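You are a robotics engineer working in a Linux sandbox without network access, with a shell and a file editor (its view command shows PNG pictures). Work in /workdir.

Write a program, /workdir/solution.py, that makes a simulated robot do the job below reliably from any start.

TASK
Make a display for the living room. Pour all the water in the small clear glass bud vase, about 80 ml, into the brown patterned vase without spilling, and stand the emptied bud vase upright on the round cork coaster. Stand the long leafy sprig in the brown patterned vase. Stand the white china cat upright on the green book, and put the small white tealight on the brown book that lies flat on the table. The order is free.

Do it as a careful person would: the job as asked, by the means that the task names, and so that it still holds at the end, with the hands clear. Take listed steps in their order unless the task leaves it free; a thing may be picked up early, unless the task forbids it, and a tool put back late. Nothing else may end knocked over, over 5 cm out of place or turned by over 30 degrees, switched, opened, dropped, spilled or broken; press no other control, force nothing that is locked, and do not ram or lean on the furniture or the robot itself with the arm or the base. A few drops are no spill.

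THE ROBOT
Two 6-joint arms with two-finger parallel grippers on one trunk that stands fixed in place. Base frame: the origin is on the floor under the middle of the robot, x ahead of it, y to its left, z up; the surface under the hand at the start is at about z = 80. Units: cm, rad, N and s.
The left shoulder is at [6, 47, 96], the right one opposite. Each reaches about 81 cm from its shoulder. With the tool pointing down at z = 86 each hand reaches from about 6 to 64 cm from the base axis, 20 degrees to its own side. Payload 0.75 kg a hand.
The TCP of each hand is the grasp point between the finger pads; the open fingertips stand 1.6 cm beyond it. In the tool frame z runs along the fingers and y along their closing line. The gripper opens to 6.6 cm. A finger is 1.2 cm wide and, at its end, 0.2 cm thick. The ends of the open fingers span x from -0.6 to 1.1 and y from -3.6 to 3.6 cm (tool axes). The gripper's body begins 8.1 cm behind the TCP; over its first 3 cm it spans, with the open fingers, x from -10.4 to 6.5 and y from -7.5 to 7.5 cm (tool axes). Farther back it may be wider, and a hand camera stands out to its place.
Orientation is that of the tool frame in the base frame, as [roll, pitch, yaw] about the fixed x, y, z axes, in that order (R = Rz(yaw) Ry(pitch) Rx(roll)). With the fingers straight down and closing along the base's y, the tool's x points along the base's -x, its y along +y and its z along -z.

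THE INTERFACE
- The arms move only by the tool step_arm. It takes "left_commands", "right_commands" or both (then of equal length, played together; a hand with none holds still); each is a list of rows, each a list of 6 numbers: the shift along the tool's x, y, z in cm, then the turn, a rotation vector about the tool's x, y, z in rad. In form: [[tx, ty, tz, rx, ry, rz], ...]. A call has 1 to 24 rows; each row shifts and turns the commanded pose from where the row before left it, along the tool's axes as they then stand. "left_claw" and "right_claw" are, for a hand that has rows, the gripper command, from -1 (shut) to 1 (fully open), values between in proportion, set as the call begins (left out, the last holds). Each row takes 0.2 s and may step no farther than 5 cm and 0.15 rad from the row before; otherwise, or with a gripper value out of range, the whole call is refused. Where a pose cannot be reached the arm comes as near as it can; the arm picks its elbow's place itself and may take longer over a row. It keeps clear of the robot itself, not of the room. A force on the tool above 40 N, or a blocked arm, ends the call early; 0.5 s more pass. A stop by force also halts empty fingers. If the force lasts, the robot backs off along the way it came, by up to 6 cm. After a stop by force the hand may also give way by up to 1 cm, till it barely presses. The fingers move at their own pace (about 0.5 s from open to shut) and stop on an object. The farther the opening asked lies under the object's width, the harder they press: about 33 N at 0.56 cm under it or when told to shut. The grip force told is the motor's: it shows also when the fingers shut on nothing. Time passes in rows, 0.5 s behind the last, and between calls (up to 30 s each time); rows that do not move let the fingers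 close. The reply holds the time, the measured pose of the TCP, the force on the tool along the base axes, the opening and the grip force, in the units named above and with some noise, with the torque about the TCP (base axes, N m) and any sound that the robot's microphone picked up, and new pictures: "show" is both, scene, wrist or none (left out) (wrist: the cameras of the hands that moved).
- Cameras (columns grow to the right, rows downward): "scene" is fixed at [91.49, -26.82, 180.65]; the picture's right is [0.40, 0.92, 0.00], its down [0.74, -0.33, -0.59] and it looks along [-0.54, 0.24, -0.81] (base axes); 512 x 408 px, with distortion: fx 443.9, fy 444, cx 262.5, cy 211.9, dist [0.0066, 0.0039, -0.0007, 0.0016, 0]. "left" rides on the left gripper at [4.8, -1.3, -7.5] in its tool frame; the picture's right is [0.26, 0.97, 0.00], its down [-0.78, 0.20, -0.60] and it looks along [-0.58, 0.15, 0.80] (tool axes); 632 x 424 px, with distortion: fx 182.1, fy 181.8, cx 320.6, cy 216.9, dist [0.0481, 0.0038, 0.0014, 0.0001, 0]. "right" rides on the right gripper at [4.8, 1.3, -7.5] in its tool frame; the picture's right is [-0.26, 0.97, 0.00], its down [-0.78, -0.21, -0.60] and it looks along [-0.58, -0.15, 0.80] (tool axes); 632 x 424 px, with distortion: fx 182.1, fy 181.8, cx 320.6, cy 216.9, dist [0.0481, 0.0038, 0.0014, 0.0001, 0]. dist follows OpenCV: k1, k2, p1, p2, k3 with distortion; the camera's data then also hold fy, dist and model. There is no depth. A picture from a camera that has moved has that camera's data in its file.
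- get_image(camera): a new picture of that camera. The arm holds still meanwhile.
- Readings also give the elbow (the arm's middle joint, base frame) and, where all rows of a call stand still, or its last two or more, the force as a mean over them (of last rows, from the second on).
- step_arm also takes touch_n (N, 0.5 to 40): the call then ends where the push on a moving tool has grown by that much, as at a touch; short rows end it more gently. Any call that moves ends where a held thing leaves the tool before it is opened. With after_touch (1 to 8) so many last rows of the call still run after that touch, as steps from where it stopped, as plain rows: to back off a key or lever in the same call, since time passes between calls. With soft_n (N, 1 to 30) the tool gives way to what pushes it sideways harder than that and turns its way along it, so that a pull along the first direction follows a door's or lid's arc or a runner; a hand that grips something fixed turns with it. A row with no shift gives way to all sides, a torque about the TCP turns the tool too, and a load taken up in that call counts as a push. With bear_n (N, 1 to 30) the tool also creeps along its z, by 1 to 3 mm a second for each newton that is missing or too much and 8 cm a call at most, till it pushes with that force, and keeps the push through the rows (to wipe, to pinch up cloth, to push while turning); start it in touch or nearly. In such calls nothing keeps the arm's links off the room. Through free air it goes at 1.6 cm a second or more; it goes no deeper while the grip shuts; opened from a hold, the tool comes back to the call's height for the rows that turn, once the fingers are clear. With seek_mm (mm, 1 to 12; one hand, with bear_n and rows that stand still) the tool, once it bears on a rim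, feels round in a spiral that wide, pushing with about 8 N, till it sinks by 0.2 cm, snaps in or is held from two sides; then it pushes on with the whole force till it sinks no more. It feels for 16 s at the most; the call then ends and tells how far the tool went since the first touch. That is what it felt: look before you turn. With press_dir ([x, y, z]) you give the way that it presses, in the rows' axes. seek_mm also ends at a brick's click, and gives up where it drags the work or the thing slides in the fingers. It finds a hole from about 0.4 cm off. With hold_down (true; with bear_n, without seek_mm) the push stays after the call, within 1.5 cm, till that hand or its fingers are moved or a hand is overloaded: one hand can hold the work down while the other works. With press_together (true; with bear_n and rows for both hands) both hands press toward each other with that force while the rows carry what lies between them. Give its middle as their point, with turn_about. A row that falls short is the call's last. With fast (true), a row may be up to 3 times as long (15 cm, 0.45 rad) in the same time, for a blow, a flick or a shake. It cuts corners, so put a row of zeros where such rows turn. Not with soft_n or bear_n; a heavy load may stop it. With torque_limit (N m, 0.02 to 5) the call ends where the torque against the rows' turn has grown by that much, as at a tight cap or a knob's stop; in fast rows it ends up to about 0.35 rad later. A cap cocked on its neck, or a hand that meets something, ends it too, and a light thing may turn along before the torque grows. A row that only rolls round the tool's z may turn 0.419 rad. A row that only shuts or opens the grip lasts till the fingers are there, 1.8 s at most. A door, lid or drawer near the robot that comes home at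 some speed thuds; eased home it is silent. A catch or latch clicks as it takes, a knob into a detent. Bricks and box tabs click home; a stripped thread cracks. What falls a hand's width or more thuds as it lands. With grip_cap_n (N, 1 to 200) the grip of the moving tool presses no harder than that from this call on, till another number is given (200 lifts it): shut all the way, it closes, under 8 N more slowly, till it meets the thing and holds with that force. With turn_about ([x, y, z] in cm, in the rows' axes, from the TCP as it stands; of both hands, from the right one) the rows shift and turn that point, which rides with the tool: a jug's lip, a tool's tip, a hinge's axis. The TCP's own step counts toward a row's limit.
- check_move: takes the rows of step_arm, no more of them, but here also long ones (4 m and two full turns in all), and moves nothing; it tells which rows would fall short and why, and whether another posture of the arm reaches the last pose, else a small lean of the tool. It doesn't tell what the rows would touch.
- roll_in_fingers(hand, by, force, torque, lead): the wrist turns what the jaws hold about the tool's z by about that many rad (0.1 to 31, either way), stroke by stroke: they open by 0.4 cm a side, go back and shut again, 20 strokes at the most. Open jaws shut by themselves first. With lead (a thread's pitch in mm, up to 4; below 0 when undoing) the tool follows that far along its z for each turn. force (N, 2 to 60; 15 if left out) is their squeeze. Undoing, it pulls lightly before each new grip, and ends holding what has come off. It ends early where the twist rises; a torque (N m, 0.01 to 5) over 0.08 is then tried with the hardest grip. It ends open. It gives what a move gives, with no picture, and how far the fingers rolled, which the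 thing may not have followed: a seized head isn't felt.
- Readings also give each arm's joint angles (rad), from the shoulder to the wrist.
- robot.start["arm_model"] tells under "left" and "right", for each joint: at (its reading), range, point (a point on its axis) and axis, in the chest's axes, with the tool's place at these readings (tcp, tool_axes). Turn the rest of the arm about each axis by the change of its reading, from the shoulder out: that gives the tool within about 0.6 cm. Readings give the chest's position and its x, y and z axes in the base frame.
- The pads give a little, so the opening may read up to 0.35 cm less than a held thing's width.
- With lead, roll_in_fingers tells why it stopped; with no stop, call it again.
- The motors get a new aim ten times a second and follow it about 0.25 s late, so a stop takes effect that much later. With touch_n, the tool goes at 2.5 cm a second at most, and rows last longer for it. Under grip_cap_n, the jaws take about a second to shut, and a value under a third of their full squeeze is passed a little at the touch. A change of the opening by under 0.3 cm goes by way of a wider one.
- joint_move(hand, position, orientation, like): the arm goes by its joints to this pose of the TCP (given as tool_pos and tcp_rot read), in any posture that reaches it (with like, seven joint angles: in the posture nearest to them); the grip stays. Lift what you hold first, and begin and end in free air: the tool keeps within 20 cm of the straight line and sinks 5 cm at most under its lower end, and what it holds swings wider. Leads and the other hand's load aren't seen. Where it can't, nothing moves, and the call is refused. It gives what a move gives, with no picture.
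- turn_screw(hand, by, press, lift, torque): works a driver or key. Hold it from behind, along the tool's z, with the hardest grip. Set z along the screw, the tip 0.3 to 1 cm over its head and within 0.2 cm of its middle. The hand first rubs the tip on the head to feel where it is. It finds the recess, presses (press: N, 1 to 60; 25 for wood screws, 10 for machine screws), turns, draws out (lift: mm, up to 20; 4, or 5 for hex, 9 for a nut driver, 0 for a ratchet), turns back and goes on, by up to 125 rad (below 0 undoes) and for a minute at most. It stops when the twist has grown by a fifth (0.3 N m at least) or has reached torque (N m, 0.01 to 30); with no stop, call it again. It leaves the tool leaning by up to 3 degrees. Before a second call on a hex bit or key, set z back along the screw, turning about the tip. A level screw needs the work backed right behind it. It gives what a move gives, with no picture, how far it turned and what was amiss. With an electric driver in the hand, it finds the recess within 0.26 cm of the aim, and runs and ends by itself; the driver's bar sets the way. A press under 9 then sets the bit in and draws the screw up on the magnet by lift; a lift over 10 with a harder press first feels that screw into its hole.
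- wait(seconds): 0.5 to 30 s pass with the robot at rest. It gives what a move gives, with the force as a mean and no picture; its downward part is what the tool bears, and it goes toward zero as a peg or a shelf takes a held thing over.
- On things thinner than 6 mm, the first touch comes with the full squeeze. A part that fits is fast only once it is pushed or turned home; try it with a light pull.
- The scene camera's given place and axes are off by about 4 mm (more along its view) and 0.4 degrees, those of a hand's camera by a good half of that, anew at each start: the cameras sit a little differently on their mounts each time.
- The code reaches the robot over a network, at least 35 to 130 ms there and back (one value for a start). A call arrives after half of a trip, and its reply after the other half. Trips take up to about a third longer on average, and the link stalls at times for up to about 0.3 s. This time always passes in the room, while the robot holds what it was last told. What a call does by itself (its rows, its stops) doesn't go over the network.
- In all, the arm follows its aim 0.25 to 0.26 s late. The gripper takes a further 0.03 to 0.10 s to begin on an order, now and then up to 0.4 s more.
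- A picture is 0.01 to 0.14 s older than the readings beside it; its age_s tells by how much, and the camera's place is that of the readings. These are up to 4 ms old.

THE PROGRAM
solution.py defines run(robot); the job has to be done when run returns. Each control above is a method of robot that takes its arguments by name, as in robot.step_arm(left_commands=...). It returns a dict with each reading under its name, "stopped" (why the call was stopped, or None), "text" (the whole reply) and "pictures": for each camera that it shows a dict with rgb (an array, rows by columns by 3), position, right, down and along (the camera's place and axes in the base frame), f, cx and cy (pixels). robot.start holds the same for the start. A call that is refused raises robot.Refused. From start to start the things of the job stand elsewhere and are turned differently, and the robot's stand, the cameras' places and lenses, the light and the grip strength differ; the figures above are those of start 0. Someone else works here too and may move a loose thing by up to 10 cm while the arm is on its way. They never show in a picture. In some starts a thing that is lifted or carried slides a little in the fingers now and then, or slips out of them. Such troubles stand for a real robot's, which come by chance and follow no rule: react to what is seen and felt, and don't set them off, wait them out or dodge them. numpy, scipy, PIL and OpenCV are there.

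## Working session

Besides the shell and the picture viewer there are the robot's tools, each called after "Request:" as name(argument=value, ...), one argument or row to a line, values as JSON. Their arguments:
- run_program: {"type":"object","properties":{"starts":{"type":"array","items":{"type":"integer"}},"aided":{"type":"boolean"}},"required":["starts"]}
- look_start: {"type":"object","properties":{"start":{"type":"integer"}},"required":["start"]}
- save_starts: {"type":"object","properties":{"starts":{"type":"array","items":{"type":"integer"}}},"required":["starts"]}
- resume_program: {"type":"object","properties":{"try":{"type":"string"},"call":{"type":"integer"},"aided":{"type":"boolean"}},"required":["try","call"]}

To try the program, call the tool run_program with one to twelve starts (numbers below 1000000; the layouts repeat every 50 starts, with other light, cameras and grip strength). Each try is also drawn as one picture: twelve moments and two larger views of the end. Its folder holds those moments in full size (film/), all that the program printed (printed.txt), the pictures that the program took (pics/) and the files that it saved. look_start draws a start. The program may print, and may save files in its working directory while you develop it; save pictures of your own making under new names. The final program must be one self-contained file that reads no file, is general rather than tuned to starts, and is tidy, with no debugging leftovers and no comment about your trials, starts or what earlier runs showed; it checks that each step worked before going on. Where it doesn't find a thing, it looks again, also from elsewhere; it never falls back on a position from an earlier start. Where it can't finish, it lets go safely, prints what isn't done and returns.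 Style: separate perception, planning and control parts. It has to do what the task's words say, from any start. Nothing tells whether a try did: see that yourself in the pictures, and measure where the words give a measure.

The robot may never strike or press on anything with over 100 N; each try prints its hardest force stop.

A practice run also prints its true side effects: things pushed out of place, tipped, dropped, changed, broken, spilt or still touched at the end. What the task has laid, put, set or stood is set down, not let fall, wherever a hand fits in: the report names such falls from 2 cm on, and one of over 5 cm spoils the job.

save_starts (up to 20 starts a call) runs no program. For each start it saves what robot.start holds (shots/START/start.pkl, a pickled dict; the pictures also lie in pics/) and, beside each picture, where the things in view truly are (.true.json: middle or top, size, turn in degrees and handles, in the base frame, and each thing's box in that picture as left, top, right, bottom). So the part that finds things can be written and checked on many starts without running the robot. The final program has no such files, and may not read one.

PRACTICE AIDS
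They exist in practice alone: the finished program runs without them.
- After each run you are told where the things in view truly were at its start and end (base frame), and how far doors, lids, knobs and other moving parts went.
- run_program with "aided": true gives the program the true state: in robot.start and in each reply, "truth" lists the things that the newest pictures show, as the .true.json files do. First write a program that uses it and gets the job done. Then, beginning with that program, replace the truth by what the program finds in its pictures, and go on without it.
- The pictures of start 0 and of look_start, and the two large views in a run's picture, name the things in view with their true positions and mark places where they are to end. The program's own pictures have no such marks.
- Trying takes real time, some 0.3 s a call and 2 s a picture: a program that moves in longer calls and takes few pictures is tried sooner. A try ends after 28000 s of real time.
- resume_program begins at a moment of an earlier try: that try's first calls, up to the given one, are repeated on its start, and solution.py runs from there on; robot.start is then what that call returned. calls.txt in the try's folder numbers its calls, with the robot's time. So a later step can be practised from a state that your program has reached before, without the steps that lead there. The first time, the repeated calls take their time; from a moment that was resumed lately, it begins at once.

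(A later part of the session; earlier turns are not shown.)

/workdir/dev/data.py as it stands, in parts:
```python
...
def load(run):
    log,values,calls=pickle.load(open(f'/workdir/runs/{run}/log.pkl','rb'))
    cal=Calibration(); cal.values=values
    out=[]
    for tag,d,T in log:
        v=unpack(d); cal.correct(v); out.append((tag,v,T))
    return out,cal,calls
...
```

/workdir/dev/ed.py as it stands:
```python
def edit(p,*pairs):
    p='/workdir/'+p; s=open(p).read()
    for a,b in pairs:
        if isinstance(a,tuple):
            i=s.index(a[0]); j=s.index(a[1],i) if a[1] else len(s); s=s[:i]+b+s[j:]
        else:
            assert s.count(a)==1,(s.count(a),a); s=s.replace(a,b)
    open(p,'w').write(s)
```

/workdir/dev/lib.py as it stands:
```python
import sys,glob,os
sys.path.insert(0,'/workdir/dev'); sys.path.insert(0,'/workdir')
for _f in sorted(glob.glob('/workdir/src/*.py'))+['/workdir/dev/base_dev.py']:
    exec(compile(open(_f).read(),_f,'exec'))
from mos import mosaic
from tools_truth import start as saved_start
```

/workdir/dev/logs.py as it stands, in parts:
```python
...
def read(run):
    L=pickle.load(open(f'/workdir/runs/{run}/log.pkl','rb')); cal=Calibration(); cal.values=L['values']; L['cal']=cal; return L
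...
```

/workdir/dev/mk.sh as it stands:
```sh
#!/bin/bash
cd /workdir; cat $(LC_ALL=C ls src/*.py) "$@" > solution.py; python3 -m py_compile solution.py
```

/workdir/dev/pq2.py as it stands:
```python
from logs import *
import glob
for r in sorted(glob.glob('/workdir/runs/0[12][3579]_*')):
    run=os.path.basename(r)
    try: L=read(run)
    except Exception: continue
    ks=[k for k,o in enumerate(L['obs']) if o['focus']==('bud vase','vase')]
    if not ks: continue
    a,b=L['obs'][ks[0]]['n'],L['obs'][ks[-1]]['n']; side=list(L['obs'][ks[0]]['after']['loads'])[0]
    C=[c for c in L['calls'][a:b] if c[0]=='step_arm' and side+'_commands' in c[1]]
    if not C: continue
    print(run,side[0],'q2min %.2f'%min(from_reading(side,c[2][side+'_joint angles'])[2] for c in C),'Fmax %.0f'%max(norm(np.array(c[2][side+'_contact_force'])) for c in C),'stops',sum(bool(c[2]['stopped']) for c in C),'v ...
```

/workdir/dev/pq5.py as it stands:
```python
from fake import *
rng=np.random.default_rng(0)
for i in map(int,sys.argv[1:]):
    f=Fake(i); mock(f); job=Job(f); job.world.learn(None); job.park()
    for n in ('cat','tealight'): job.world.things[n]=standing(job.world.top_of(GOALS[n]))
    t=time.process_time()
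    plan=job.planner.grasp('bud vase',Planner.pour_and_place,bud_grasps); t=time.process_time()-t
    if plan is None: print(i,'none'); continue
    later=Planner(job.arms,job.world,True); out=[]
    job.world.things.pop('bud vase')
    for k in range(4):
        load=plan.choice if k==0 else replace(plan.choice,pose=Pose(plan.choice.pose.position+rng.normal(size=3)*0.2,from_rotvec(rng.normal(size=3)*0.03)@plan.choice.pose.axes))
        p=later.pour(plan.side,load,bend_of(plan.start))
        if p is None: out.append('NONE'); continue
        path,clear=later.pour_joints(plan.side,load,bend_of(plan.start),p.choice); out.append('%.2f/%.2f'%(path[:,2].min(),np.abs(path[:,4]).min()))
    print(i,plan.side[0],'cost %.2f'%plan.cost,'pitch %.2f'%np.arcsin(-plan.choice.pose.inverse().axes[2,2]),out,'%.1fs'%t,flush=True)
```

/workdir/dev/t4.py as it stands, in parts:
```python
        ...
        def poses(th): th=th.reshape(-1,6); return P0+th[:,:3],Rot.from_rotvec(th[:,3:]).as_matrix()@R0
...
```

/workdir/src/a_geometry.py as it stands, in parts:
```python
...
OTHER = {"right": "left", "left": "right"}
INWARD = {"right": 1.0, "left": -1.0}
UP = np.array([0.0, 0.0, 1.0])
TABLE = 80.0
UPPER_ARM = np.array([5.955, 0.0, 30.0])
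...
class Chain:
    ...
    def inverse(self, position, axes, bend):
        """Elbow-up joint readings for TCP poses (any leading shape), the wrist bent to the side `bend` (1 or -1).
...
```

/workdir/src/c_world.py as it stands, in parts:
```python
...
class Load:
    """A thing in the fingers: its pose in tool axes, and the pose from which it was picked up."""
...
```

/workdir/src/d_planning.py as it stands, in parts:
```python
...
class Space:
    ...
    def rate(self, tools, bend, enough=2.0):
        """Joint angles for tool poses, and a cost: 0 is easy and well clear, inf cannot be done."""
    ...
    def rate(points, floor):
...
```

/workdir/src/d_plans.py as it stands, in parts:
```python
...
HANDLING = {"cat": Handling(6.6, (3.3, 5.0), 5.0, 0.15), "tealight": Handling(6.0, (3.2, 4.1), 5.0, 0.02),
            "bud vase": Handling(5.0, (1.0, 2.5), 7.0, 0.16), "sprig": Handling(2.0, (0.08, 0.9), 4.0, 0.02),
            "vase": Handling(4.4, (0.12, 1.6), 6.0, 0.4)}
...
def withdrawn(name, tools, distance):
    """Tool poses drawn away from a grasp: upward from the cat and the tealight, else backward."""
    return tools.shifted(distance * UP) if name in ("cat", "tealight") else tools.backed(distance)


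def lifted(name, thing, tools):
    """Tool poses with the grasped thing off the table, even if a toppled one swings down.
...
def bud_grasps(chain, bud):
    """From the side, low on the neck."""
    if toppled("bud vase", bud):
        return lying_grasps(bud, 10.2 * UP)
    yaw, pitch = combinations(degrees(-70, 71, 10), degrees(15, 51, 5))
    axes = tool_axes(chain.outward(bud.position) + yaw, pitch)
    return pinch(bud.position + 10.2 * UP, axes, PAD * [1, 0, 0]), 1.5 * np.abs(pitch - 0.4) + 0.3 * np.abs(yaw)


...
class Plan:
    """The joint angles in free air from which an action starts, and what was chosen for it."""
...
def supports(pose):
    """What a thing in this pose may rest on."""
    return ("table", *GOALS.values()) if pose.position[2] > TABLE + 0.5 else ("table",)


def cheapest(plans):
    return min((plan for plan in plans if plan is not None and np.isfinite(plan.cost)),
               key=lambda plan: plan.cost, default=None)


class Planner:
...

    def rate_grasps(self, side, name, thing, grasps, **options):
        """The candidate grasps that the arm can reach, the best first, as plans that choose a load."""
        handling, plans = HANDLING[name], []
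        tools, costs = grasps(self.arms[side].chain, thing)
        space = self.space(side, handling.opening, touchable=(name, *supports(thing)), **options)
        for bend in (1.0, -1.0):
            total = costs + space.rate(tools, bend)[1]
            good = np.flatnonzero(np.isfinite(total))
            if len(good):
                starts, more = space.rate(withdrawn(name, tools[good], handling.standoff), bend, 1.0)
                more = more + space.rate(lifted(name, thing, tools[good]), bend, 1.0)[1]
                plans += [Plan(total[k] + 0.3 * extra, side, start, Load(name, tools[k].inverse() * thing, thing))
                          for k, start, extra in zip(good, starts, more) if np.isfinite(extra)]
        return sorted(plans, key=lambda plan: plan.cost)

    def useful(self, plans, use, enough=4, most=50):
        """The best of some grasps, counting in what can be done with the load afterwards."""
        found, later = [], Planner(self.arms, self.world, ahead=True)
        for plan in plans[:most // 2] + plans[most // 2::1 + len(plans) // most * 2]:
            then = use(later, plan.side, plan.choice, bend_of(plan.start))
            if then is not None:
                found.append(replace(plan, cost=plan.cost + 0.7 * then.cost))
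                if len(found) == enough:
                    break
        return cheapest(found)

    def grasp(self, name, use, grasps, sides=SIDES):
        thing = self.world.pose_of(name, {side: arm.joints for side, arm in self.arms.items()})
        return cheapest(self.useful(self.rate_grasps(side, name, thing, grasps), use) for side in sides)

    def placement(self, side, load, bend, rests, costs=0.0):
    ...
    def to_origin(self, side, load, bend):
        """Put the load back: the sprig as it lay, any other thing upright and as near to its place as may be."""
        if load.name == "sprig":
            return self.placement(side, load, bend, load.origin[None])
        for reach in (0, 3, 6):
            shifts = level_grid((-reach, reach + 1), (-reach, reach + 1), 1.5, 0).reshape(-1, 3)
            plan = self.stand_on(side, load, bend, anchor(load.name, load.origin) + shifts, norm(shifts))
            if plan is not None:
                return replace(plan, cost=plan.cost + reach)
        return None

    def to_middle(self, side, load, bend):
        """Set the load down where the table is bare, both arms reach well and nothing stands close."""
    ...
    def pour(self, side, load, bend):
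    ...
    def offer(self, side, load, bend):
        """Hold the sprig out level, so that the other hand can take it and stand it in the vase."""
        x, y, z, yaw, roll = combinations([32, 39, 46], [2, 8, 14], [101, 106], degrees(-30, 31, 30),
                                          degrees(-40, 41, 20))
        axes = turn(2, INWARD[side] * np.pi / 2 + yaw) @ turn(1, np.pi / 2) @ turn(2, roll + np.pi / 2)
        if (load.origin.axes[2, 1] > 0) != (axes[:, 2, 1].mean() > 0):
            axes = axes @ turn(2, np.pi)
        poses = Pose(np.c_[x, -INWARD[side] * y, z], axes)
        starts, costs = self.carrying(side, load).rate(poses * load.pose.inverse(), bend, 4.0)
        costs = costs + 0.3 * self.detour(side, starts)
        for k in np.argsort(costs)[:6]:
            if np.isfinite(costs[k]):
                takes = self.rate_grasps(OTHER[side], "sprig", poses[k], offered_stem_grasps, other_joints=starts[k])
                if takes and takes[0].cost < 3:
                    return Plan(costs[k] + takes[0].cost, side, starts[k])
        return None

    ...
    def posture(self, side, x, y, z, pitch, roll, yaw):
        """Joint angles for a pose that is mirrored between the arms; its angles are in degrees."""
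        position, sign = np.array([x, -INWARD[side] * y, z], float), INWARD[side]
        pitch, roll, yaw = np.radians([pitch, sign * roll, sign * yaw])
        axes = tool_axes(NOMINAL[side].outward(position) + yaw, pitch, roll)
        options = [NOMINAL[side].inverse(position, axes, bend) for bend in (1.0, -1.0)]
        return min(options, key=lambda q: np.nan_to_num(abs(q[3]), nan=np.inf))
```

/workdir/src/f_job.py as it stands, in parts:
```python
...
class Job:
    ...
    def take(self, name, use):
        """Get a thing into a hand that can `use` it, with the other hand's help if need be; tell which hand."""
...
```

```bash
cd /workdir/dev && export OMP_NUM_THREADS=1 OPENBLAS_NUM_THREADS=1 && python3 - <<'E'
from ed import edit
edit('src/a_geometry.py',('UP = np.array([0.0, 0.0, 1.0])\n','BENDS = (1.0, -1.0)\nUP = np.array([0.0, 0.0, 1.0])\n'))
edit('src/d_plans.py',
(("    def rate_grasps(","    def useful("),'''    def rate_grasps(self, side, bend, name, thing, grasps, **options):
        """The candidate grasps that the arm can reach, the best first, as plans that choose a load."""
        handling = HANDLING[name]
        space = self.space(side, handling.opening, touchable=(name, *supports(thing)), **options)
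        tools, costs = grasps(space.chain, thing)
        costs = costs + space.rate(tools, bend)[1]
        good = np.flatnonzero(np.isfinite(costs))
        if not len(good):
            return []
        starts, more = space.rate(withdrawn(name, tools[good], handling.standoff), bend, 1.0)
        more = more + space.rate(lifted(name, thing, tools[good]), bend, 1.0)[1]
        plans = [Plan(costs[k] + 0.3 * extra, side, start, Load(name, tools[k].inverse() * thing, thing))
                 for k, start, extra in zip(good, starts, more) if np.isfinite(extra)]
        return sorted(plans, key=lambda plan: plan.cost)

'''),
("        return cheapest(self.useful(self.rate_grasps(side, name, thing, grasps), use) for side in sides)\n",
 "        return cheapest(self.useful(self.rate_grasps(side, bend, name, thing, grasps), use)\n                        for side in sides for bend in BENDS)\n"),
(("                takes = self.rate_grasps(","        return None\n\n    def raking"),'''                take = cheapest(plan for way in BENDS for plan in self.rate_grasps(
                    OTHER[side], way, "sprig", poses[k], offered_stem_grasps, other_joints=starts[k]))
                if take is not None and take.cost < 3:
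                    return Plan(costs[k] + take.cost, side, starts[k])
'''),
("        for bend in (1.0, -1.0):\n            starts, costs = space.rate(tools, bend, 3.0)","        for bend in BENDS:\n            starts, costs = space.rate(tools, bend, 3.0)"),
("for bend in (1.0, -1.0)]","for bend in BENDS]"),
('''    """From the side, low on the neck."""''','''    """From the side, low on the neck; a flat grasp keeps the hand farthest from the vase in the pour."""'''),
("1.5 * np.abs(pitch - 0.4) + 0.3 * np.abs(yaw)","4 * (pitch - pitch.min()) + 0.3 * np.abs(yaw)"),
)
E
(python3 pq5.py $(seq 0 18) > /tmp/a.txt &  python3 pq5.py $(seq 19 37) > /tmp/b.txt; wait); cat /tmp/a.txt /tmp/b.txt
```

```text
0 r cost 1.87 pitch 0.26 ['1.24/0.65', '1.25/0.62', '1.21/0.61', '1.25/0.62'] 2.9s
1 r cost 1.89 pitch 0.26 ['1.25/0.54', '1.22/0.51', '1.24/0.50', '1.28/0.55'] 2.8s
2 r cost 1.79 pitch 0.26 ['2.03/0.51', '1.21/0.82', '2.09/0.58', '1.22/0.88'] 3.0s
3 r cost 1.92 pitch 0.26 ['1.21/0.59', '1.25/0.50', '1.33/0.56', '1.23/0.58'] 2.5s
4 r cost 1.85 pitch 0.26 ['1.27/0.60', '1.26/0.56', '1.23/0.58', '1.27/0.56'] 2.7s
5 r cost 1.89 pitch 0.26 ['1.21/0.59', '1.22/0.60', '1.36/0.53', '1.21/0.55'] 2.7s
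6 r cost 1.87 pitch 0.26 ['1.24/0.54', '1.24/0.54', '1.42/0.50', '1.22/0.53'] 2.8s
7 r cost 1.83 pitch 0.26 ['1.28/0.66', '1.27/0.61', '1.87/0.51', '1.67/0.51'] 2.8s
8 r cost 2.07 pitch 0.26 ['1.20/0.45', '1.21/0.37', '1.23/0.43', '1.20/0.47'] 2.4s
9 r cost 1.88 pitch 0.26 ['1.26/0.60', '1.34/0.58', '1.55/0.52', '1.19/0.50'] 2.9s
10 r cost 1.97 pitch 0.26 ['1.28/0.72', '1.20/0.73', '1.20/0.63', '1.22/0.66'] 3.1s
11 r cost 1.92 pitch 0.26 ['1.20/0.51', '1.21/0.39', '1.24/0.45', '1.22/0.47'] 2.8s
12 r cost 1.87 pitch 0.26 ['1.26/0.60', '1.37/0.53', '1.60/0.50', '1.61/0.50'] 2.8s
13 r cost 1.94 pitch 0.26 ['1.25/0.54', 'NONE', '1.56/0.51', '1.31/0.52'] 2.7s
14 r cost 1.85 pitch 0.26 ['1.26/0.66', '1.26/0.61', '1.20/0.61', '1.27/0.55'] 2.6s
15 r cost 1.94 pitch 0.26 ['1.30/1.12', '1.27/1.07', '1.37/1.10', '1.27/1.07'] 3.0s
16 r cost 2.10 pitch 0.26 ['1.19/0.45', '1.19/0.48', '1.22/0.35', '1.19/0.46'] 2.5s
17 r cost 1.91 pitch 0.26 ['2.06/0.53', '2.09/0.52', '1.22/0.89', '1.20/0.90'] 3.1s
18 r cost 1.98 pitch 0.26 ['1.21/0.48', '1.21/0.48', '1.25/0.48', '1.20/0.42'] 5.1s
19 r cost 1.86 pitch 0.26 ['1.31/0.73', '1.24/0.73', '1.20/0.73', '1.24/0.74'] 3.1s
20 r cost 1.92 pitch 0.26 ['1.23/0.77', '1.20/0.74', '1.23/0.73', '1.81/0.51'] 3.2s
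21 r cost 1.99 pitch 0.26 ['1.27/0.66', '1.25/0.59', '1.74/0.52', '1.27/0.66'] 3.1s
22 r cost 1.91 pitch 0.26 ['1.21/0.51', '1.23/0.44', '1.23/0.54', '1.21/0.51'] 2.5s
23 r cost 3.02 pitch 0.26 ['1.17/0.45', '1.12/0.45', '1.13/0.44', '1.13/0.45'] 1.8s
24 r cost 1.98 pitch 0.26 ['1.28/0.78', '1.95/0.50', '1.95/0.50', '1.27/0.74'] 2.9s
25 r cost 1.99 pitch 0.26 ['1.29/0.67', '1.36/0.63', '1.75/0.50', '1.27/0.66'] 3.0s
26 r cost 1.96 pitch 0.26 ['1.19/0.51', '1.23/0.42', '1.35/0.52', '1.26/0.51'] 2.7s
27 r cost 1.98 pitch 0.26 ['2.10/0.54', '1.25/0.89', '2.13/0.55', '2.11/0.57'] 3.0s
28 l cost 2.83 pitch 0.26 ['1.29/0.76', '1.99/0.49', '1.96/0.52', '1.27/0.63'] 4.8s
29 r cost 1.96 pitch 0.26 ['1.99/0.50', '1.26/0.80', '1.26/0.70', '1.21/0.77'] 3.2s
30 r cost 2.18 pitch 0.26 ['2.04/0.52', '1.25/0.81', '2.08/0.50', '2.03/0.51'] 3.2s
31 r cost 1.96 pitch 0.26 ['1.34/1.02', '2.24/0.58', '2.24/0.63', '2.25/0.64'] 3.2s
32 r cost 1.93 pitch 0.26 ['1.20/0.53', 'NONE', '1.53/0.50', '1.27/0.50'] 2.4s
33 r cost 1.84 pitch 0.26 ['1.27/0.66', '1.27/0.61', '1.22/0.61', '1.21/0.59'] 2.7s
34 r cost 1.88 pitch 0.26 ['1.21/0.53', '1.23/0.43', '1.28/0.51', '1.22/0.43'] 2.8s
35 r cost 1.87 pitch 0.26 ['1.23/0.59', '1.46/0.52', '1.22/0.52', '1.26/0.60'] 3.0s
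36 r cost 1.91 pitch 0.26 ['1.27/0.66', '1.26/0.65', '1.27/0.61', '1.25/0.61'] 3.1s
37 r cost 2.32 pitch 0.26 ['1.23/0.37', '1.23/0.37', '1.19/0.41', '1.22/0.31'] 2.1s
```

```bash
cd /workdir/dev && export OMP_NUM_THREADS=1 OPENBLAS_NUM_THREADS=1 && time (python3 fake.py $(seq 0 4) $(seq 7 20) > /tmp/a1.txt 2>&1 &  python3 fake.py 21 22 $(seq 24 33) 35 37 23 > /tmp/b1.txt 2>&1; wait); cat /tmp/a1.txt /tmp/b1.txt | grep -v "could not be brought" | cut -c1-150
```

```text
0 calls 123 pics 97 t 351 cpu 17 low (1.13, 'sprig') off [0.0, 0.0, 0.0, 0.1] cL tR bR sR []
1 calls 122 pics 94 t 349 cpu 16 low (1.64, 'sprig') off [0.0, 0.0, 0.0, 0.1] cL tR bR sR []
2 calls 134 pics 103 t 373 cpu 19 low (1.9, 'vase') off [0.0, 0.0, 0.0, 0.0] cL tR bR sL* sR []
3 calls 123 pics 94 t 346 cpu 15 low (1.9, 'vase') off [0.0, 0.0, 0.0, 0.1] cL tR bR sR []
4 calls 119 pics 94 t 341 cpu 16 low (1.9, 'vase') off [0.0, 0.0, 0.0, 0.1] cL tR bR sR []
7 calls 135 pics 103 t 381 cpu 20 low (1.9, 'vase') off [0.0, 0.0, 0.0, 0.0] cL tR bR sL* sR []
8 calls 125 pics 97 t 360 cpu 17 low (1.13, 'sprig') off [0.0, 0.0, 0.0, 0.1] cL tR bR sR []
9 calls 119 pics 94 t 339 cpu 16 low (0.78, 'sprig') off [0.0, 0.0, 0.0, 0.1] cL tR bR sR []
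10 calls 133 pics 103 t 377 cpu 20 low (1.9, 'vase') off [0.0, 0.0, 0.0, 0.0] cL tR bR sL* sR []
11 calls 123 pics 94 t 353 cpu 17 low (1.64, 'sprig') off [0.0, 0.0, 0.0, 0.1] cL tR bR sR []
12 calls 124 pics 97 t 353 cpu 16 low (1.13, 'sprig') off [0.0, 0.0, 0.0, 0.1] cL tR bR sR []
13 calls 121 pics 94 t 344 cpu 15 low (1.64, 'sprig') off [0.0, 0.0, 0.0, 0.1] cL tR bR sR []
14 calls 121 pics 94 t 342 cpu 18 low (0.78, 'sprig') off [0.0, 0.0, 0.0, 0.1] cL tR bR sR []
15 calls 120 pics 94 t 343 cpu 19 low (1.64, 'sprig') off [0.0, 0.0, 0.0, 0.1] cL tR bR sR []
16 calls 120 pics 94 t 343 cpu 16 low (1.77, 'sprig') off [0.0, 0.0, 0.0, 0.1] cL tR bR sR []
17 calls 123 pics 94 t 356 cpu 22 low (1.9, 'vase') off [0.0, 0.0, 0.0, 0.1] cL tR bR sR []
18 calls 122 pics 94 t 345 cpu 23 low (1.64, 'sprig') off [0.0, 0.0, 0.0, 0.1] cL tR bR sR []
19 calls 134 pics 103 t 379 cpu 20 low (1.9, 'vase') off [0.0, 0.0, 0.0, 0.0] cL tR bR sL* sR []
20 calls 134 pics 103 t 382 cpu 20 low (1.9, 'vase') off [0.0, 0.0, 0.0, 0.0] cL tR bR sL* sR []
21 calls 122 pics 94 t 347 cpu 17 low (1.64, 'sprig') off [0.0, 0.0, 0.0, 0.1] cL tR bR sR []
22 calls 119 pics 94 t 339 cpu 16 low (1.46, 'vase') off [0.0, 0.0, 0.0, 0.1] cL tR bR sR []
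24 calls 119 pics 94 t 339 cpu 16 low (0.29, 'sprig') off [0.0, 0.0, 0.0, 0.1] cL tR bR sR []
25 calls 121 pics 94 t 343 cpu 15 low (0.68, 'vase') off [0.0, 0.0, 0.0, 0.1] cL tR bR sR []
26 calls 120 pics 94 t 342 cpu 16 low (1.64, 'sprig') off [0.0, 0.0, 0.0, 0.1] cL tR bR sR []
27 calls 122 pics 94 t 344 cpu 18 low (1.9, 'vase') off [0.0, 0.0, 0.0, 0.1] cL tR bR sR []
28 calls 123 pics 97 t 342 cpu 21 low (1.13, 'sprig') off [0.0, 0.0, 0.0, 0.1] cL tR bL sR []
29 calls 119 pics 94 t 338 cpu 17 low (1.81, 'vase') off [0.0, 0.0, 0.0, 0.1] cL tR bR sR []
30 calls 122 pics 94 t 347 cpu 20 low (1.17, 'sprig') off [0.0, 0.0, 0.0, 0.1] cL tR bR sR []
31 calls 120 pics 94 t 345 cpu 19 low (1.64, 'vase') off [0.0, 0.0, 0.0, 0.1] cL tR bR sR []
32 calls 121 pics 97 t 342 cpu 15 low (0.31, 'sprig') off [0.0, 0.0, 0.0, 0.1] cL tR bR sR []
33 calls 121 pics 94 t 347 cpu 15 low (1.9, 'vase') off [0.0, 0.0, 0.0, 0.1] cL tR bR sR []
35 calls 123 pics 97 t 350 cpu 17 low (1.9, 'vase') off [0.0, 0.0, 0.0, 0.1] cL tR bR sR []
37 calls 120 pics 94 t 342 cpu 15 low (1.64, 'sprig') off [0.0, 0.0, 0.0, 0.1] cL tR bR sR []
Not done: stand the sprig in the vase.
23 calls 312 pics 211 t 906 cpu 30 low (1.13, 'vase') off [0.0, 0.0, 0.0, 14.0] cL tR bR []
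real	5m46.082s
user	10m7.163s
sys	0m4.354s
```

```bash
cd /workdir && dev/mk.sh dev/harness.py
```

```text
(no output)
```

Request:
run_program(
  starts=[123,78,79,80,81,87,86,56],
  aided=true,
)

```text
start 123: the program ran to its end; ended at 458 s after 251 calls; force stops 0; side effects: none; picture: runs/024_start123/film.png
truly, at the start (base frame, cm): bud vase middle [54.8, -23.9, 87.5], turned -128.0 degrees; brown patterned vase middle [54.0, 3.3, 89.5], turned -164.0 degrees; coaster middle [37.3, -16.3, 80.3], turned -59.0 degrees; bay sprig middle [65.1, -6.0, 80.5], turned 0.0 degrees; white china cat middle [39.0, 8.4, 85.1], turned 2.0 degrees; book middle [38.5, 30.2, 81.2], turned -180.0 degrees; tealight middle [37.8, -0.3, 80.8], turned 33.0 degrees; book middle [38.5, -41.8, 81.2], turned -180.0 degrees
truly, at the end (base frame, cm): bud vase middle [37.5, -16.2, 88.1], turned -58.0 degrees; brown patterned vase middle [54.0, 3.3, 89.5], turned -164.0 degrees; coaster middle [37.3, -16.3, 80.3], turned -59.0 degrees; bay sprig middle [52.2, 2.4, 98.5], turned 92.0 degrees; white china cat middle [38.6, 30.3, 87.5], turned -20.0 degrees; book middle [38.5, 30.2, 81.2], turned 180.0 degrees; tealight middle [38.8, -42.4, 83.2], turned -19.0 degrees; book middle [38.7, -42.3, 81.2], turned -180.0 degrees
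truly, parts that move: water mister trigger turns from 0 (shut) to 20 (open) degrees: -0 at the start, -0 to -0 on the way, -0 at the end; third table drawer slides from 0 (shut) to 340 (open) mm: 0 at the start, 0 to 0 on the way, 0 at the end; radio tuning knob turns from 0 (shut) to 270 (open) degrees: 0 at the start, 0 to 0 on the way, 0 at the end; radio volume knob turns from 0 (shut) to 270 (open) degrees: 0 at the start, 0 to 0 on the way, 0 at the end; second table drawer slides from 0 (shut) to 340 (open) mm: 0 at the start, 0 to 0 on the way, 0 at the end

start 78: the program ran to its end; ended at 476 s after 253 calls; force stops 0; side effects: none; picture: runs/024_start78/film.png
truly, at the start (base frame, cm): bud vase middle [50.8, -6.8, 87.5], turned -101.0 degrees; brown patterned vase middle [48.8, 10.5, 89.5], turned -79.0 degrees; coaster middle [37.5, -17.2, 80.3], turned 171.0 degrees; bay sprig middle [60.1, -1.0, 80.5], turned 0.0 degrees; white china cat middle [35.3, 10.5, 85.1], turned -149.0 degrees; book middle [33.5, 35.3, 81.2], turned -180.0 degrees; tealight middle [37.0, -2.6, 80.8], turned -7.0 degrees; book middle [33.5, -36.7, 81.2], turned -180.0 degrees
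truly, at the end (base frame, cm): bud vase middle [37.5, -17.5, 88.1], turned -115.0 degrees; brown patterned vase middle [48.7, 10.5, 89.5], turned -81.0 degrees; coaster middle [37.5, -17.2, 80.3], turned 171.0 degrees; bay sprig middle [48.3, 8.8, 98.2], turned 111.0 degrees; white china cat middle [33.6, 34.8, 87.5], turned 159.0 degrees; book middle [33.5, 35.3, 81.2], turned -177.0 degrees; tealight middle [33.8, -36.9, 83.2], turned -39.0 degrees; book middle [33.5, -36.7, 81.2], turned -180.0 degrees
truly, parts that move: water mister trigger turns from 0 (shut) to 20 (open) degrees: -0 at the start, -0 to -0 on the way, -0 at the end; third table drawer slides from 0 (shut) to 340 (open) mm: 0 at the start, 0 to 0 on the way, 0 at the end; radio tuning knob turns from 0 (shut) to 270 (open) degrees: 0 at the start, 0 to 0 on the way, 0 at the end; radio volume knob turns from 0 (shut) to 270 (open) degrees: 0 at the start, 0 to 0 on the way, 0 at the end; second table drawer slides from 0 (shut) to 340 (open) mm: 0 at the start, 0 to 0 on the way, 0 at the end

start 79: the program ran to its end; ended at 414 s after 223 calls; force stops 0; side effects: none; picture: runs/024_start79/film.png
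truly, at the start (base frame, cm): bud vase middle [43.1, -33.5, 87.5], turned 10.0 degrees; brown patterned vase middle [45.0, -8.2, 89.5], turned -95.0 degrees; coaster middle [35.0, -23.0, 80.3], turned -90.0 degrees; bay sprig middle [60.1, -11.0, 80.5], turned 0.0 degrees; white china cat middle [32.5, -1.8, 85.1], turned 151.0 degrees; book middle [33.5, 25.2, 81.2], turned -180.0 degrees; tealight middle [34.4, -12.5, 80.8], turned 51.0 degrees; book middle [33.5, -46.8, 81.2], turned -180.0 degrees
truly, at the end (base frame, cm): bud vase middle [34.8, -23.4, 88.1], turned 30.0 degrees; brown patterned vase middle [45.0, -8.2, 89.5], turned -95.0 degrees; coaster middle [35.0, -23.0, 80.3], turned -90.0 degrees; bay sprig middle [44.7, -6.3, 98.5], turned 155.0 degrees; white china cat middle [33.4, 25.0, 87.5], turned 141.0 degrees; book middle [33.5, 25.2, 81.2], turned -179.0 degrees; tealight middle [33.8, -47.4, 83.2], turned -160.0 degrees; book middle [33.6, -47.6, 81.2], turned 180.0 degrees
truly, parts that move: water mister trigger turns from 0 (shut) to 20 (open) degrees: -0 at the start, -0 to -0 on the way, -0 at the end; third table drawer slides from 0 (shut) to 340 (open) mm: 0 at the start, 0 to 0 on the way, 0 at the end; radio tuning knob turns from 0 (shut) to 270 (open) degrees: 0 at the start, 0 to 0 on the way, 0 at the end; radio volume knob turns from 0 (shut) to 270 (open) degrees: 0 at the start, 0 to 0 on the way, 0 at the end; second table drawer slides from 0 (shut) to 340 (open) mm: 0 at the start, 0 to 0 on the way, 0 at the end

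start 80: the program ran to its end; ended at 443 s after 229 calls; force stops 0; side effects: none; picture: runs/024_start80/film.png
truly, at the start (base frame, cm): bud vase middle [40.1, -33.7, 87.5], turned 74.0 degrees; brown patterned vase middle [45.4, -10.8, 89.5], turned -95.0 degrees; coaster middle [32.3, -19.3, 80.3], turned 178.0 degrees; bay sprig middle [60.1, -11.0, 80.5], turned 0.0 degrees; white china cat middle [50.1, 7.2, 85.1], turned -42.0 degrees; book middle [33.5, 25.3, 81.2], turned -180.0 degrees; tealight middle [41.3, -0.9, 80.8], turned 10.0 degrees; book middle [33.5, -46.7, 81.2], turned -180.0 degrees
truly, at the end (base frame, cm): bud vase middle [32.3, -19.4, 88.1], turned 116.0 degrees; brown patterned vase middle [45.4, -10.8, 89.5], turned -95.0 degrees; coaster middle [32.3, -19.3, 80.3], turned 178.0 degrees; bay sprig middle [46.8, -9.4, 98.5], turned 112.0 degrees; white china cat middle [33.5, 24.8, 87.5], turned -171.0 degrees; book middle [33.5, 25.2, 81.2], turned -176.0 degrees; tealight middle [33.5, -46.9, 83.2], turned -151.0 degrees; book middle [33.5, -46.7, 81.2], turned -180.0 degrees
truly, parts that move: water mister trigger turns from 0 (shut) to 20 (open) degrees: -0 at the start, -0 to -0 on the way, -0 at the end; third table drawer slides from 0 (shut) to 340 (open) mm: 0 at the start, 0 to 0 on the way, 0 at the end; radio tuning knob turns from 0 (shut) to 270 (open) degrees: 0 at the start, 0 to 0 on the way, 0 at the end; radio volume knob turns from 0 (shut) to 270 (open) degrees: 0 at the start, 0 to 0 on the way, 0 at the end; second table drawer slides from 0 (shut) to 340 (open) mm: 0 at the start, 0 to 0 on the way, 0 at the end

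start 81: the program ran to its end; ended at 445 s after 228 calls; force stops 0; side effects: none; picture: runs/024_start81/film.png
truly, at the start (base frame, cm): bud vase middle [45.3, -33.0, 87.5], turned 11.0 degrees; brown patterned vase middle [37.7, -8.7, 89.5], turned 8.0 degrees; coaster middle [34.0, -25.8, 80.3], turned 101.0 degrees; bay sprig middle [60.1, -11.0, 80.5], turned 0.0 degrees; white china cat middle [47.4, 7.3, 85.1], turned -140.0 degrees; book middle [33.5, 25.2, 81.2], turned -180.0 degrees; tealight middle [31.8, 1.8, 80.8], turned -103.0 degrees; book middle [33.5, -46.8, 81.2], turned -180.0 degrees
truly, at the end (base frame, cm): bud vase middle [34.0, -25.8, 88.1], turned 51.0 degrees; brown patterned vase middle [37.7, -8.7, 89.5], turned 8.0 degrees; coaster middle [34.0, -25.8, 80.3], turned 101.0 degrees; bay sprig middle [37.7, -6.9, 98.1], turned 165.0 degrees; white china cat middle [33.6, 25.3, 87.5], turned -69.0 degrees; book middle [33.5, 25.2, 81.2], turned -179.0 degrees; tealight middle [33.7, -46.8, 83.2], turned 97.0 degrees; book middle [33.5, -46.7, 81.2], turned -180.0 degrees
truly, parts that move: water mister trigger turns from 0 (shut) to 20 (open) degrees: -0 at the start, -0 to -0 on the way, -0 at the end; third table drawer slides from 0 (shut) to 340 (open) mm: 0 at the start, 0 to 0 on the way, 0 at the end; radio tuning knob turns from 0 (shut) to 270 (open) degrees: 0 at the start, 0 to 0 on the way, 0 at the end; radio volume knob turns from 0 (shut) to 270 (open) degrees: 0 at the start, 0 to 0 on the way, 0 at the end; second table drawer slides from 0 (shut) to 340 (open) mm: 0 at the start, 0 to 0 on the way, 0 at the end

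start 87: the program ran to its end; ended at 422 s after 238 calls; force stops 1, the hardest at 40 N; side effects: none; picture: runs/024_start87/film.png
truly, at the start (base frame, cm): bud vase middle [50.6, -31.0, 87.5], turned -168.0 degrees; brown patterned vase middle [48.6, 2.7, 89.5], turned -92.0 degrees; coaster middle [41.2, -15.7, 80.3], turned -98.0 degrees; bay sprig middle [60.1, -6.0, 80.5], turned 0.0 degrees; white china cat middle [35.4, 0.7, 85.1], turned -137.0 degrees; book middle [33.5, 30.3, 81.2], turned -180.0 degrees; tealight middle [29.0, -9.8, 80.8], turned -107.0 degrees; book middle [33.5, -41.7, 81.2], turned -180.0 degrees
truly, at the end (base frame, cm): bud vase middle [40.9, -15.9, 88.1], turned -148.0 degrees; brown patterned vase middle [48.6, 2.7, 89.5], turned -92.0 degrees; coaster middle [41.2, -15.7, 80.3], turned -98.0 degrees; bay sprig middle [46.9, 1.6, 98.5], turned 108.0 degrees; white china cat middle [33.5, 30.4, 87.5], turned -29.0 degrees; book middle [33.5, 30.2, 81.2], turned 180.0 degrees; tealight middle [33.9, -42.2, 83.2], turned -158.0 degrees; book middle [33.6, -42.3, 81.2], turned 180.0 degrees
truly, parts that move: water mister trigger turns from 0 (shut) to 20 (open) degrees: -0 at the start, -0 to -0 on the way, -0 at the end; third table drawer slides from 0 (shut) to 340 (open) mm: 0 at the start, 0 to 0 on the way, 0 at the end; radio tuning knob turns from 0 (shut) to 270 (open) degrees: 0 at the start, 0 to 0 on the way, 0 at the end; radio volume knob turns from 0 (shut) to 270 (open) degrees: 0 at the start, 0 to 0 on the way, 0 at the end; second table drawer slides from 0 (shut) to 340 (open) mm: 0 at the start, 0 to 0 on the way, 0 at the end

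start 86: the program ran to its end; ended at 505 s after 268 calls; force stops 0; side effects: none; picture: runs/024_start86/film.png
truly, at the start (base frame, cm): bud vase middle [54.4, -29.7, 87.5], turned -125.0 degrees; brown patterned vase middle [53.3, -12.2, 89.5], turned 10.0 degrees; coaster middle [37.9, -29.9, 80.3], turned 139.0 degrees; bay sprig middle [65.1, -11.0, 80.5], turned 0.0 degrees; white china cat middle [51.1, 8.3, 85.1], turned -11.0 degrees; book middle [38.5, 25.3, 81.2], turned -180.0 degrees; tealight middle [37.9, 3.8, 80.8], turned 69.0 degrees; book middle [38.5, -46.7, 81.2], turned -180.0 degrees
truly, at the end (base frame, cm): bud vase middle [38.1, -29.9, 88.1], turned -115.0 degrees; brown patterned vase middle [53.3, -12.2, 89.5], turned 9.0 degrees; coaster middle [37.9, -29.9, 80.3], turned 138.0 degrees; bay sprig middle [55.1, -12.7, 98.4], turned 87.0 degrees; white china cat middle [38.4, 25.1, 87.5], turned 110.0 degrees; book middle [38.5, 25.2, 81.2], turned 180.0 degrees; tealight middle [38.7, -47.1, 83.2], turned 9.0 degrees; book middle [38.5, -47.2, 81.2], turned -180.0 degrees
truly, parts that move: water mister trigger turns from 0 (shut) to 20 (open) degrees: -0 at the start, -0 to -0 on the way, -0 at the end; third table drawer slides from 0 (shut) to 340 (open) mm: 0 at the start, 0 to 0 on the way, 0 at the end; radio tuning knob turns from 0 (shut) to 270 (open) degrees: 0 at the start, 0 to 0 on the way, 0 at the end; radio volume knob turns from 0 (shut) to 270 (open) degrees: 0 at the start, 0 to 0 on the way, 0 at the end; second table drawer slides from 0 (shut) to 340 (open) mm: 0 at the start, 0 to 0 on the way, 0 at the end; right table drawer slides from 0 (shut) to 340 (open) mm: 0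 at the start, 0 to 0 on the way, 0 at the end

start 56: the program ran to its end; ended at 454 s after 246 calls; force stops 0; side effects: none; picture: runs/024_start56/film.png
truly, at the start (base frame, cm): bud vase middle [55.4, -22.9, 87.5], turned -8.0 degrees; brown patterned vase middle [49.7, -3.4, 89.5], turned 116.0 degrees; coaster middle [41.3, -23.7, 80.3], turned 143.0 degrees; bay sprig middle [65.1, -6.0, 80.5], turned 0.0 degrees; white china cat middle [41.8, 15.2, 85.1], turned -138.0 degrees; book middle [38.5, 30.3, 81.2], turned -180.0 degrees; tealight middle [36.8, 5.0, 80.8], turned -106.0 degrees; book middle [38.5, -41.7, 81.2], turned -180.0 degrees
truly, at the end (base frame, cm): bud vase middle [41.4, -23.7, 88.1], turned 0.0 degrees; brown patterned vase middle [49.7, -3.4, 89.5], turned 116.0 degrees; coaster middle [41.3, -23.7, 80.3], turned 143.0 degrees; bay sprig middle [47.8, -3.8, 98.4], turned 50.0 degrees; white china cat middle [38.6, 30.2, 87.5], turned 151.0 degrees; book middle [38.5, 30.2, 81.2], turned 180.0 degrees; tealight middle [38.7, -41.8, 83.2], turned -156.0 degrees; book middle [38.6, -42.0, 81.2], turned 180.0 degrees
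truly, parts that move: water mister trigger turns from 0 (shut) to 20 (open) degrees: -0 at the start, -0 to -0 on the way, -0 at the end; third table drawer slides from 0 (shut) to 340 (open) mm: 0 at the start, 0 to 0 on the way, 0 at the end; radio tuning knob turns from 0 (shut) to 270 (open) degrees: 0 at the start, 0 to 0 on the way, 0 at the end; radio volume knob turns from 0 (shut) to 270 (open) degrees: 0 at the start, 0 to 0 on the way, 0 at the end; second table drawer slides from 0 (shut) to 340 (open) mm: 0 at the start, 0 to 0 on the way, 0 at the end
```

```bash
cd /workdir && for r in runs/024_*; do echo "== $r"; grep -h "TROUBLE\|STOPPED\|HEARD\|OUT OF\|CRASH\|leaves \|water line\|reach_for False\|no watch\|>> rake\|>> recover" $r/trace.txt | cut -c1-170; cat $r/printed.txt; done; cd dev; export OMP_NUM_THREADS=1; sed -i 's/0\[12\]\[3579\]_\*/024_*/' pq2.py; python3 pq2.py
```

```text
== runs/024_start123
[161 314s] water line 0.22
[179 339s] >> rake
[251 458s] leaves 0.57
== runs/024_start56
[157 321s] water line 0.23
[176 348s] >> rake
[246 454s] leaves 0.32
== runs/024_start78
[159 333s] water line 0.29
[200 398s] no watch left
[253 476s] leaves 0.43
== runs/024_start79
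[155 316s] water line 0.31
[223 414s] leaves 0.39
== runs/024_start80
[158 336s] water line 0.29
[229 443s] leaves 0.65
== runs/024_start81
[159 340s] water line 0.38
[228 445s] leaves 0.42
== runs/024_start86
[160 331s] water line 0.30
[179 359s] >> rake
[216 429s] no watch left
[268 505s] leaves 0.75
== runs/024_start87
[11 16s] STOPPED stopped in row 4 (right hand): the force on the tool passed its limit at 40 N (the readings are from after the stop); the commanded pose is now the measu
[129 270s] OUT OF REACH
[163 318s] water line 0.31
[181 338s] OUT OF REACH
[238 422s] leaves 0.57
024_start123 r q2min 1.06 Fmax 23 stops 0 vase [54.  3.]
024_start56 r q2min 1.32 Fmax 22 stops 0 vase [50. -4.]
024_start78 l q2min 1.34 Fmax 20 stops 0 vase [49. 11.]
024_start79 r q2min 2.04 Fmax 15 stops 0 vase [44. -8.]
024_start80 r q2min 2.07 Fmax 12 stops 0 vase [ 46. -11.]
024_start81 r q2min 1.37 Fmax 20 stops 0 vase [37. -9.]
024_start86 r q2min 1.60 Fmax 23 stops 0 vase [ 53. -12.]
024_start87 r q2min 1.21 Fmax 27 stops 0 vase [49.  2.]
```

View /workdir/runs/024_start123/film.png

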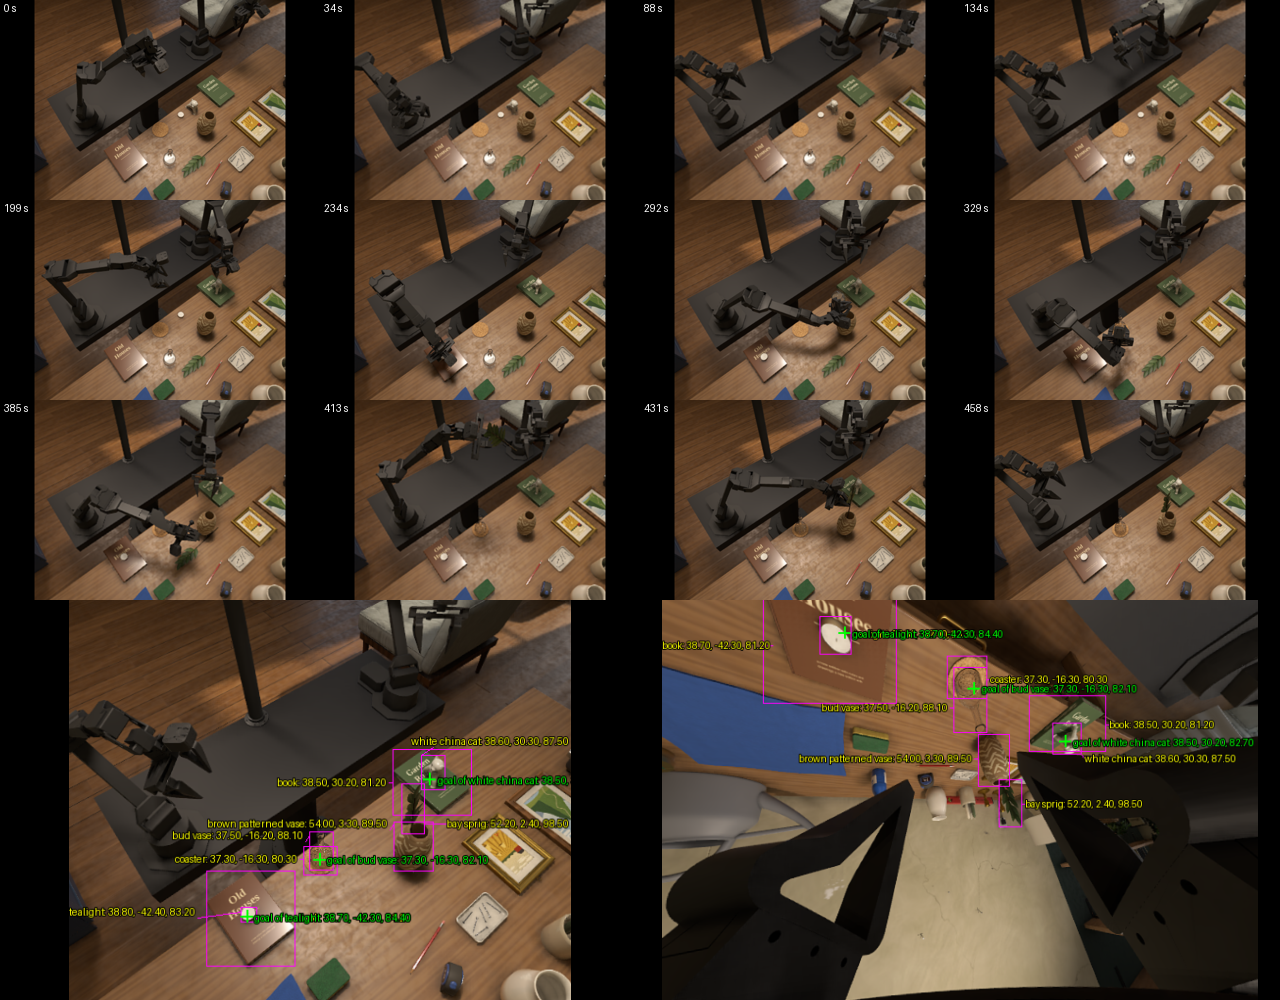

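```bash
cd /workdir/dev && export OMP_NUM_THREADS=1 && cat cl.py; python3 cl.py 024_start87 8 14 | cut -c1-260;  python3 cl.py 024_start87 126 133 | cut -c1-260; python3 cl.py 024_start87 178 184 | cut -c1-260; python3 - <<'E'
from logs import *
L=read('024_start87'); print(L['obs'][-1]['truth']['bud vase']); print(L['calls'][128][2]['text'][:600])
E
```

```text
# calls listing
from logs import *
L=read(sys.argv[1]); C=L['calls']
for i in range(int(sys.argv[2])-1,int(sys.argv[3])):
    name,k,r,wa=C[i]
    if name=='get_image': continue
    side=k.get('hand') or next((s for s in SIDES if s+'_commands' in k),'right')
    q=from_reading(side,r[side+'_joint angles']); t=Pose(*L['cal'].chains[side].forward(q))
    print(i+1,name[:5],side[0],'rows',len(k.get(side+'_commands',[])),'claw',k.get(side+'_claw'),'t',r['t'],'p',t.position,'q',q,'open',r[side+'_opening'],'F',r[side+'_contact_force'],'Fo',r[OTHER[side]+'_contact_force'],(r['stopped'] or '')[:60], 'HEARD' if 'heard' in r['text'] else '', r['text'][r['text'].index('out of reach')-150:][:330] if 'out of reach' in r['text'] else '')
8 step_ r rows 24 claw None t 13.5 p [ 45.71 -22.44 123.64] q [ 0.52  0.34  0.53  0.07  1.86 -2.08] open 6.62 F [1.5, 1.1, 8.7] Fo [5.7, 1.2, 7.9]   
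9 step_ r rows 5 claw None t 15.0 p [ 49.92 -19.18 107.62] q [ 0.55  0.64  0.55  0.04  1.89 -2.28] open 6.62 F [-22.2, -13.8, -12.9] Fo [2.4, 0.4, 6.8]   
11 step_ r rows 24 claw None t 16.3 p [ 50.02 -20.14 109.47] q [ 0.53  0.6   0.56  0.06  1.88 -2.22] open 6.62 F [0.0, -0.4, 3.3] Fo [0.4, -0.6, 3.2] stopped in row 4 (right hand): the force on the tool passed   
12 joint r rows 0 claw None t 17.1 p [ 49.92 -19.5  108.46] q [ 0.54  0.62  0.56  0.04  1.88 -2.27] open 6.62 F [-27.2, -16.8, -16.6] Fo [0.3, -0.6, 3.2]   
13 step_ r rows 24 claw None t 22.5 p [ 45.65 -35.35 114.62] q [ 0.13  0.23  1.01  0.34  1.9  -0.75] open 6.62 F [15.5, 3.0, 12.0] Fo [0.6, -0.1, 2.0]   
14 step_ r rows 24 claw None t 27.9 p [ 29.19 -45.03 114.5 ] q [-0.56 -0.39  1.91  0.86  1.9   1.85] open 6.62 F [12.2, -5.6, 6.1] Fo [1.8, 2.9, -1.8]   
126 step_ l rows 11 claw None t 254.3 p [ 21.6   34.87 120.74] q [-0.38 -0.8   1.84 -0.22  1.53  0.35] open 6.61 F [1.6, -4.6, -9.2] Fo [3.6, -1.2, -3.3]   
127 step_ l rows 16 claw None t 263.1 p [ 37.07  -6.57 116.75] q [-1.09  0.38  0.98  0.12  0.84  0.09] open 6.61 F [-4.6, 12.7, -3.9] Fo [4.0, -0.5, 0.1]   
128 step_ r rows 4 claw 0.5151515151515151 t 267.1 p [ 22.01 -36.26 120.66] q [ 0.37 -0.81  1.82  0.23  1.55 -0.35] open 5.02 F [3.2, 3.9, 5.6] Fo [-3.4, 9.2, -2.6]   
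129 step_ r rows 13 claw None t 270.0 p [ 45.67 -32.06 101.72] q [ 0.35 -0.23  2.32 -0.03  0.01 -0.05] open 5.02 F [1.1, 0.9, 8.4] Fo [-4.1, 8.5, -1.8]   ing: 5.02
right_grip_force: 0.0
right_joint angles: [0.349, -0.227, 0.0, 2.321, -0.026, 0.007, -0.052]
right_elbow: [5.01, -47.23, 126.54]
right hand out of reach, approached as far as the arm can: row 9 (row 9: the arm can't take that pose from this posture; short by 1.8 cm and 0.052 rad)
right joints allow a turn about the too
130 joint r rows 0 claw None t 271.3 p [ 46.63 -32.68  96.37] q [ 0.34 -0.05  2.45  0.08 -0.43 -0.13] open 5.02 F [1.8, 2.5, 8.4] Fo [-3.8, 7.8, -1.1]   
131 step_ r rows 4 claw None t 272.6 p [ 44.7  -33.17  92.46] q [ 0.33  0.13  2.6   0.03 -0.89 -0.08] open 5.02 F [3.9, 1.8, 7.9] Fo [-4.3, 8.9, -2.4]   
180 step_ r rows 4 claw 1.0 t 336.1 p [ 36.3  -20.36  93.05] q [ 0.73  0.07  2.62  0.08 -0.82 -0.08] open 6.59 F [10.1, 6.3, -13.3] Fo [1.9, -2.5, 0.5]   
181 step_ r rows 12 claw None t 337.8 p [ 39.9  -23.79 101.39] q [ 0.59 -0.26  2.37  0.27 -0.02 -0.3 ] open 6.59 F [-0.5, 4.0, -11.9] Fo [1.1, -2.7, -0.8]   ing: 6.59
right_grip_force: 0.0
right_joint angles: [0.592, -0.264, 0.0, 2.374, 0.267, -0.021, -0.305]
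right_elbow: [4.47, -48.05, 126.24]
right hand out of reach, approached as far as the arm can: row 5 (row 5: the arm can't take that pose from this posture; short by 3.9 cm and 0.07 rad)
right joints allow a turn about the tool
182 joint r rows 0 claw None t 339.0 p [ 39.82 -26.17 104.95] q [ 0.53 -0.36  2.29  0.14  0.24 -0.22] open 6.59 F [2.1, 1.6, -10.3] Fo [1.3, -2.9, 0.0]   
183 step_ r rows 8 claw None t 341.1 p [ 22.26 -36.41 120.47] q [ 0.35 -0.8   1.83  0.24  1.54 -0.36] open 6.59 F [3.8, -1.7, -8.4] Fo [1.6, -1.5, -0.7]   
184 step_ l rows 8 claw None t 343.2 p [ 21.57  34.97 120.81] q [-0.37 -0.81  1.85 -0.23  1.52  0.35] open 6.61 F [2.1, -4.0, -7.9] Fo [4.4, -0.9, -7.6]   
{'name': 'bud vase', 'centre': [40.9, -15.9, 88.1], 'size': [6.9, 6.9, 15.0], 'yaw': -148.0, 'tilt': 0, 'foot_top_z': [80.6, 95.6], 'call': 238}
t: 270.0
left_tool_pos: [36.25, -7.39, 116.44]
left_tcp_rot: [2.82, 0.916, 1.763]
left_contact_force: [-4.1, 8.5, -1.8]
left_torque: [0.22, 0.24, 0.08]
left_opening: 6.61
left_grip_force: 0.0
left_joint angles: [1.093, 0.382, 0.0, 0.976, -0.12, 0.836, -0.094]
left_elbow: [13.44, 32.53, 121.55]
right_tool_pos: [45.72, -32.58, 101.45]
right_tcp_rot: [-3.011, 1.035, -2.642]
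right_contact_force: [1.1, 0.9, 8.4]
right_torque: [-0.19, 0.38, 0.05]
right_opening: 5.02
right_grip_force: 0.0
right_joint angles: [0.349, -0.227, 0.0, 2.321, -0.026, 0.007, -0.052]
right_elbow: [5.01, -47.23, 126.54]
right 
```

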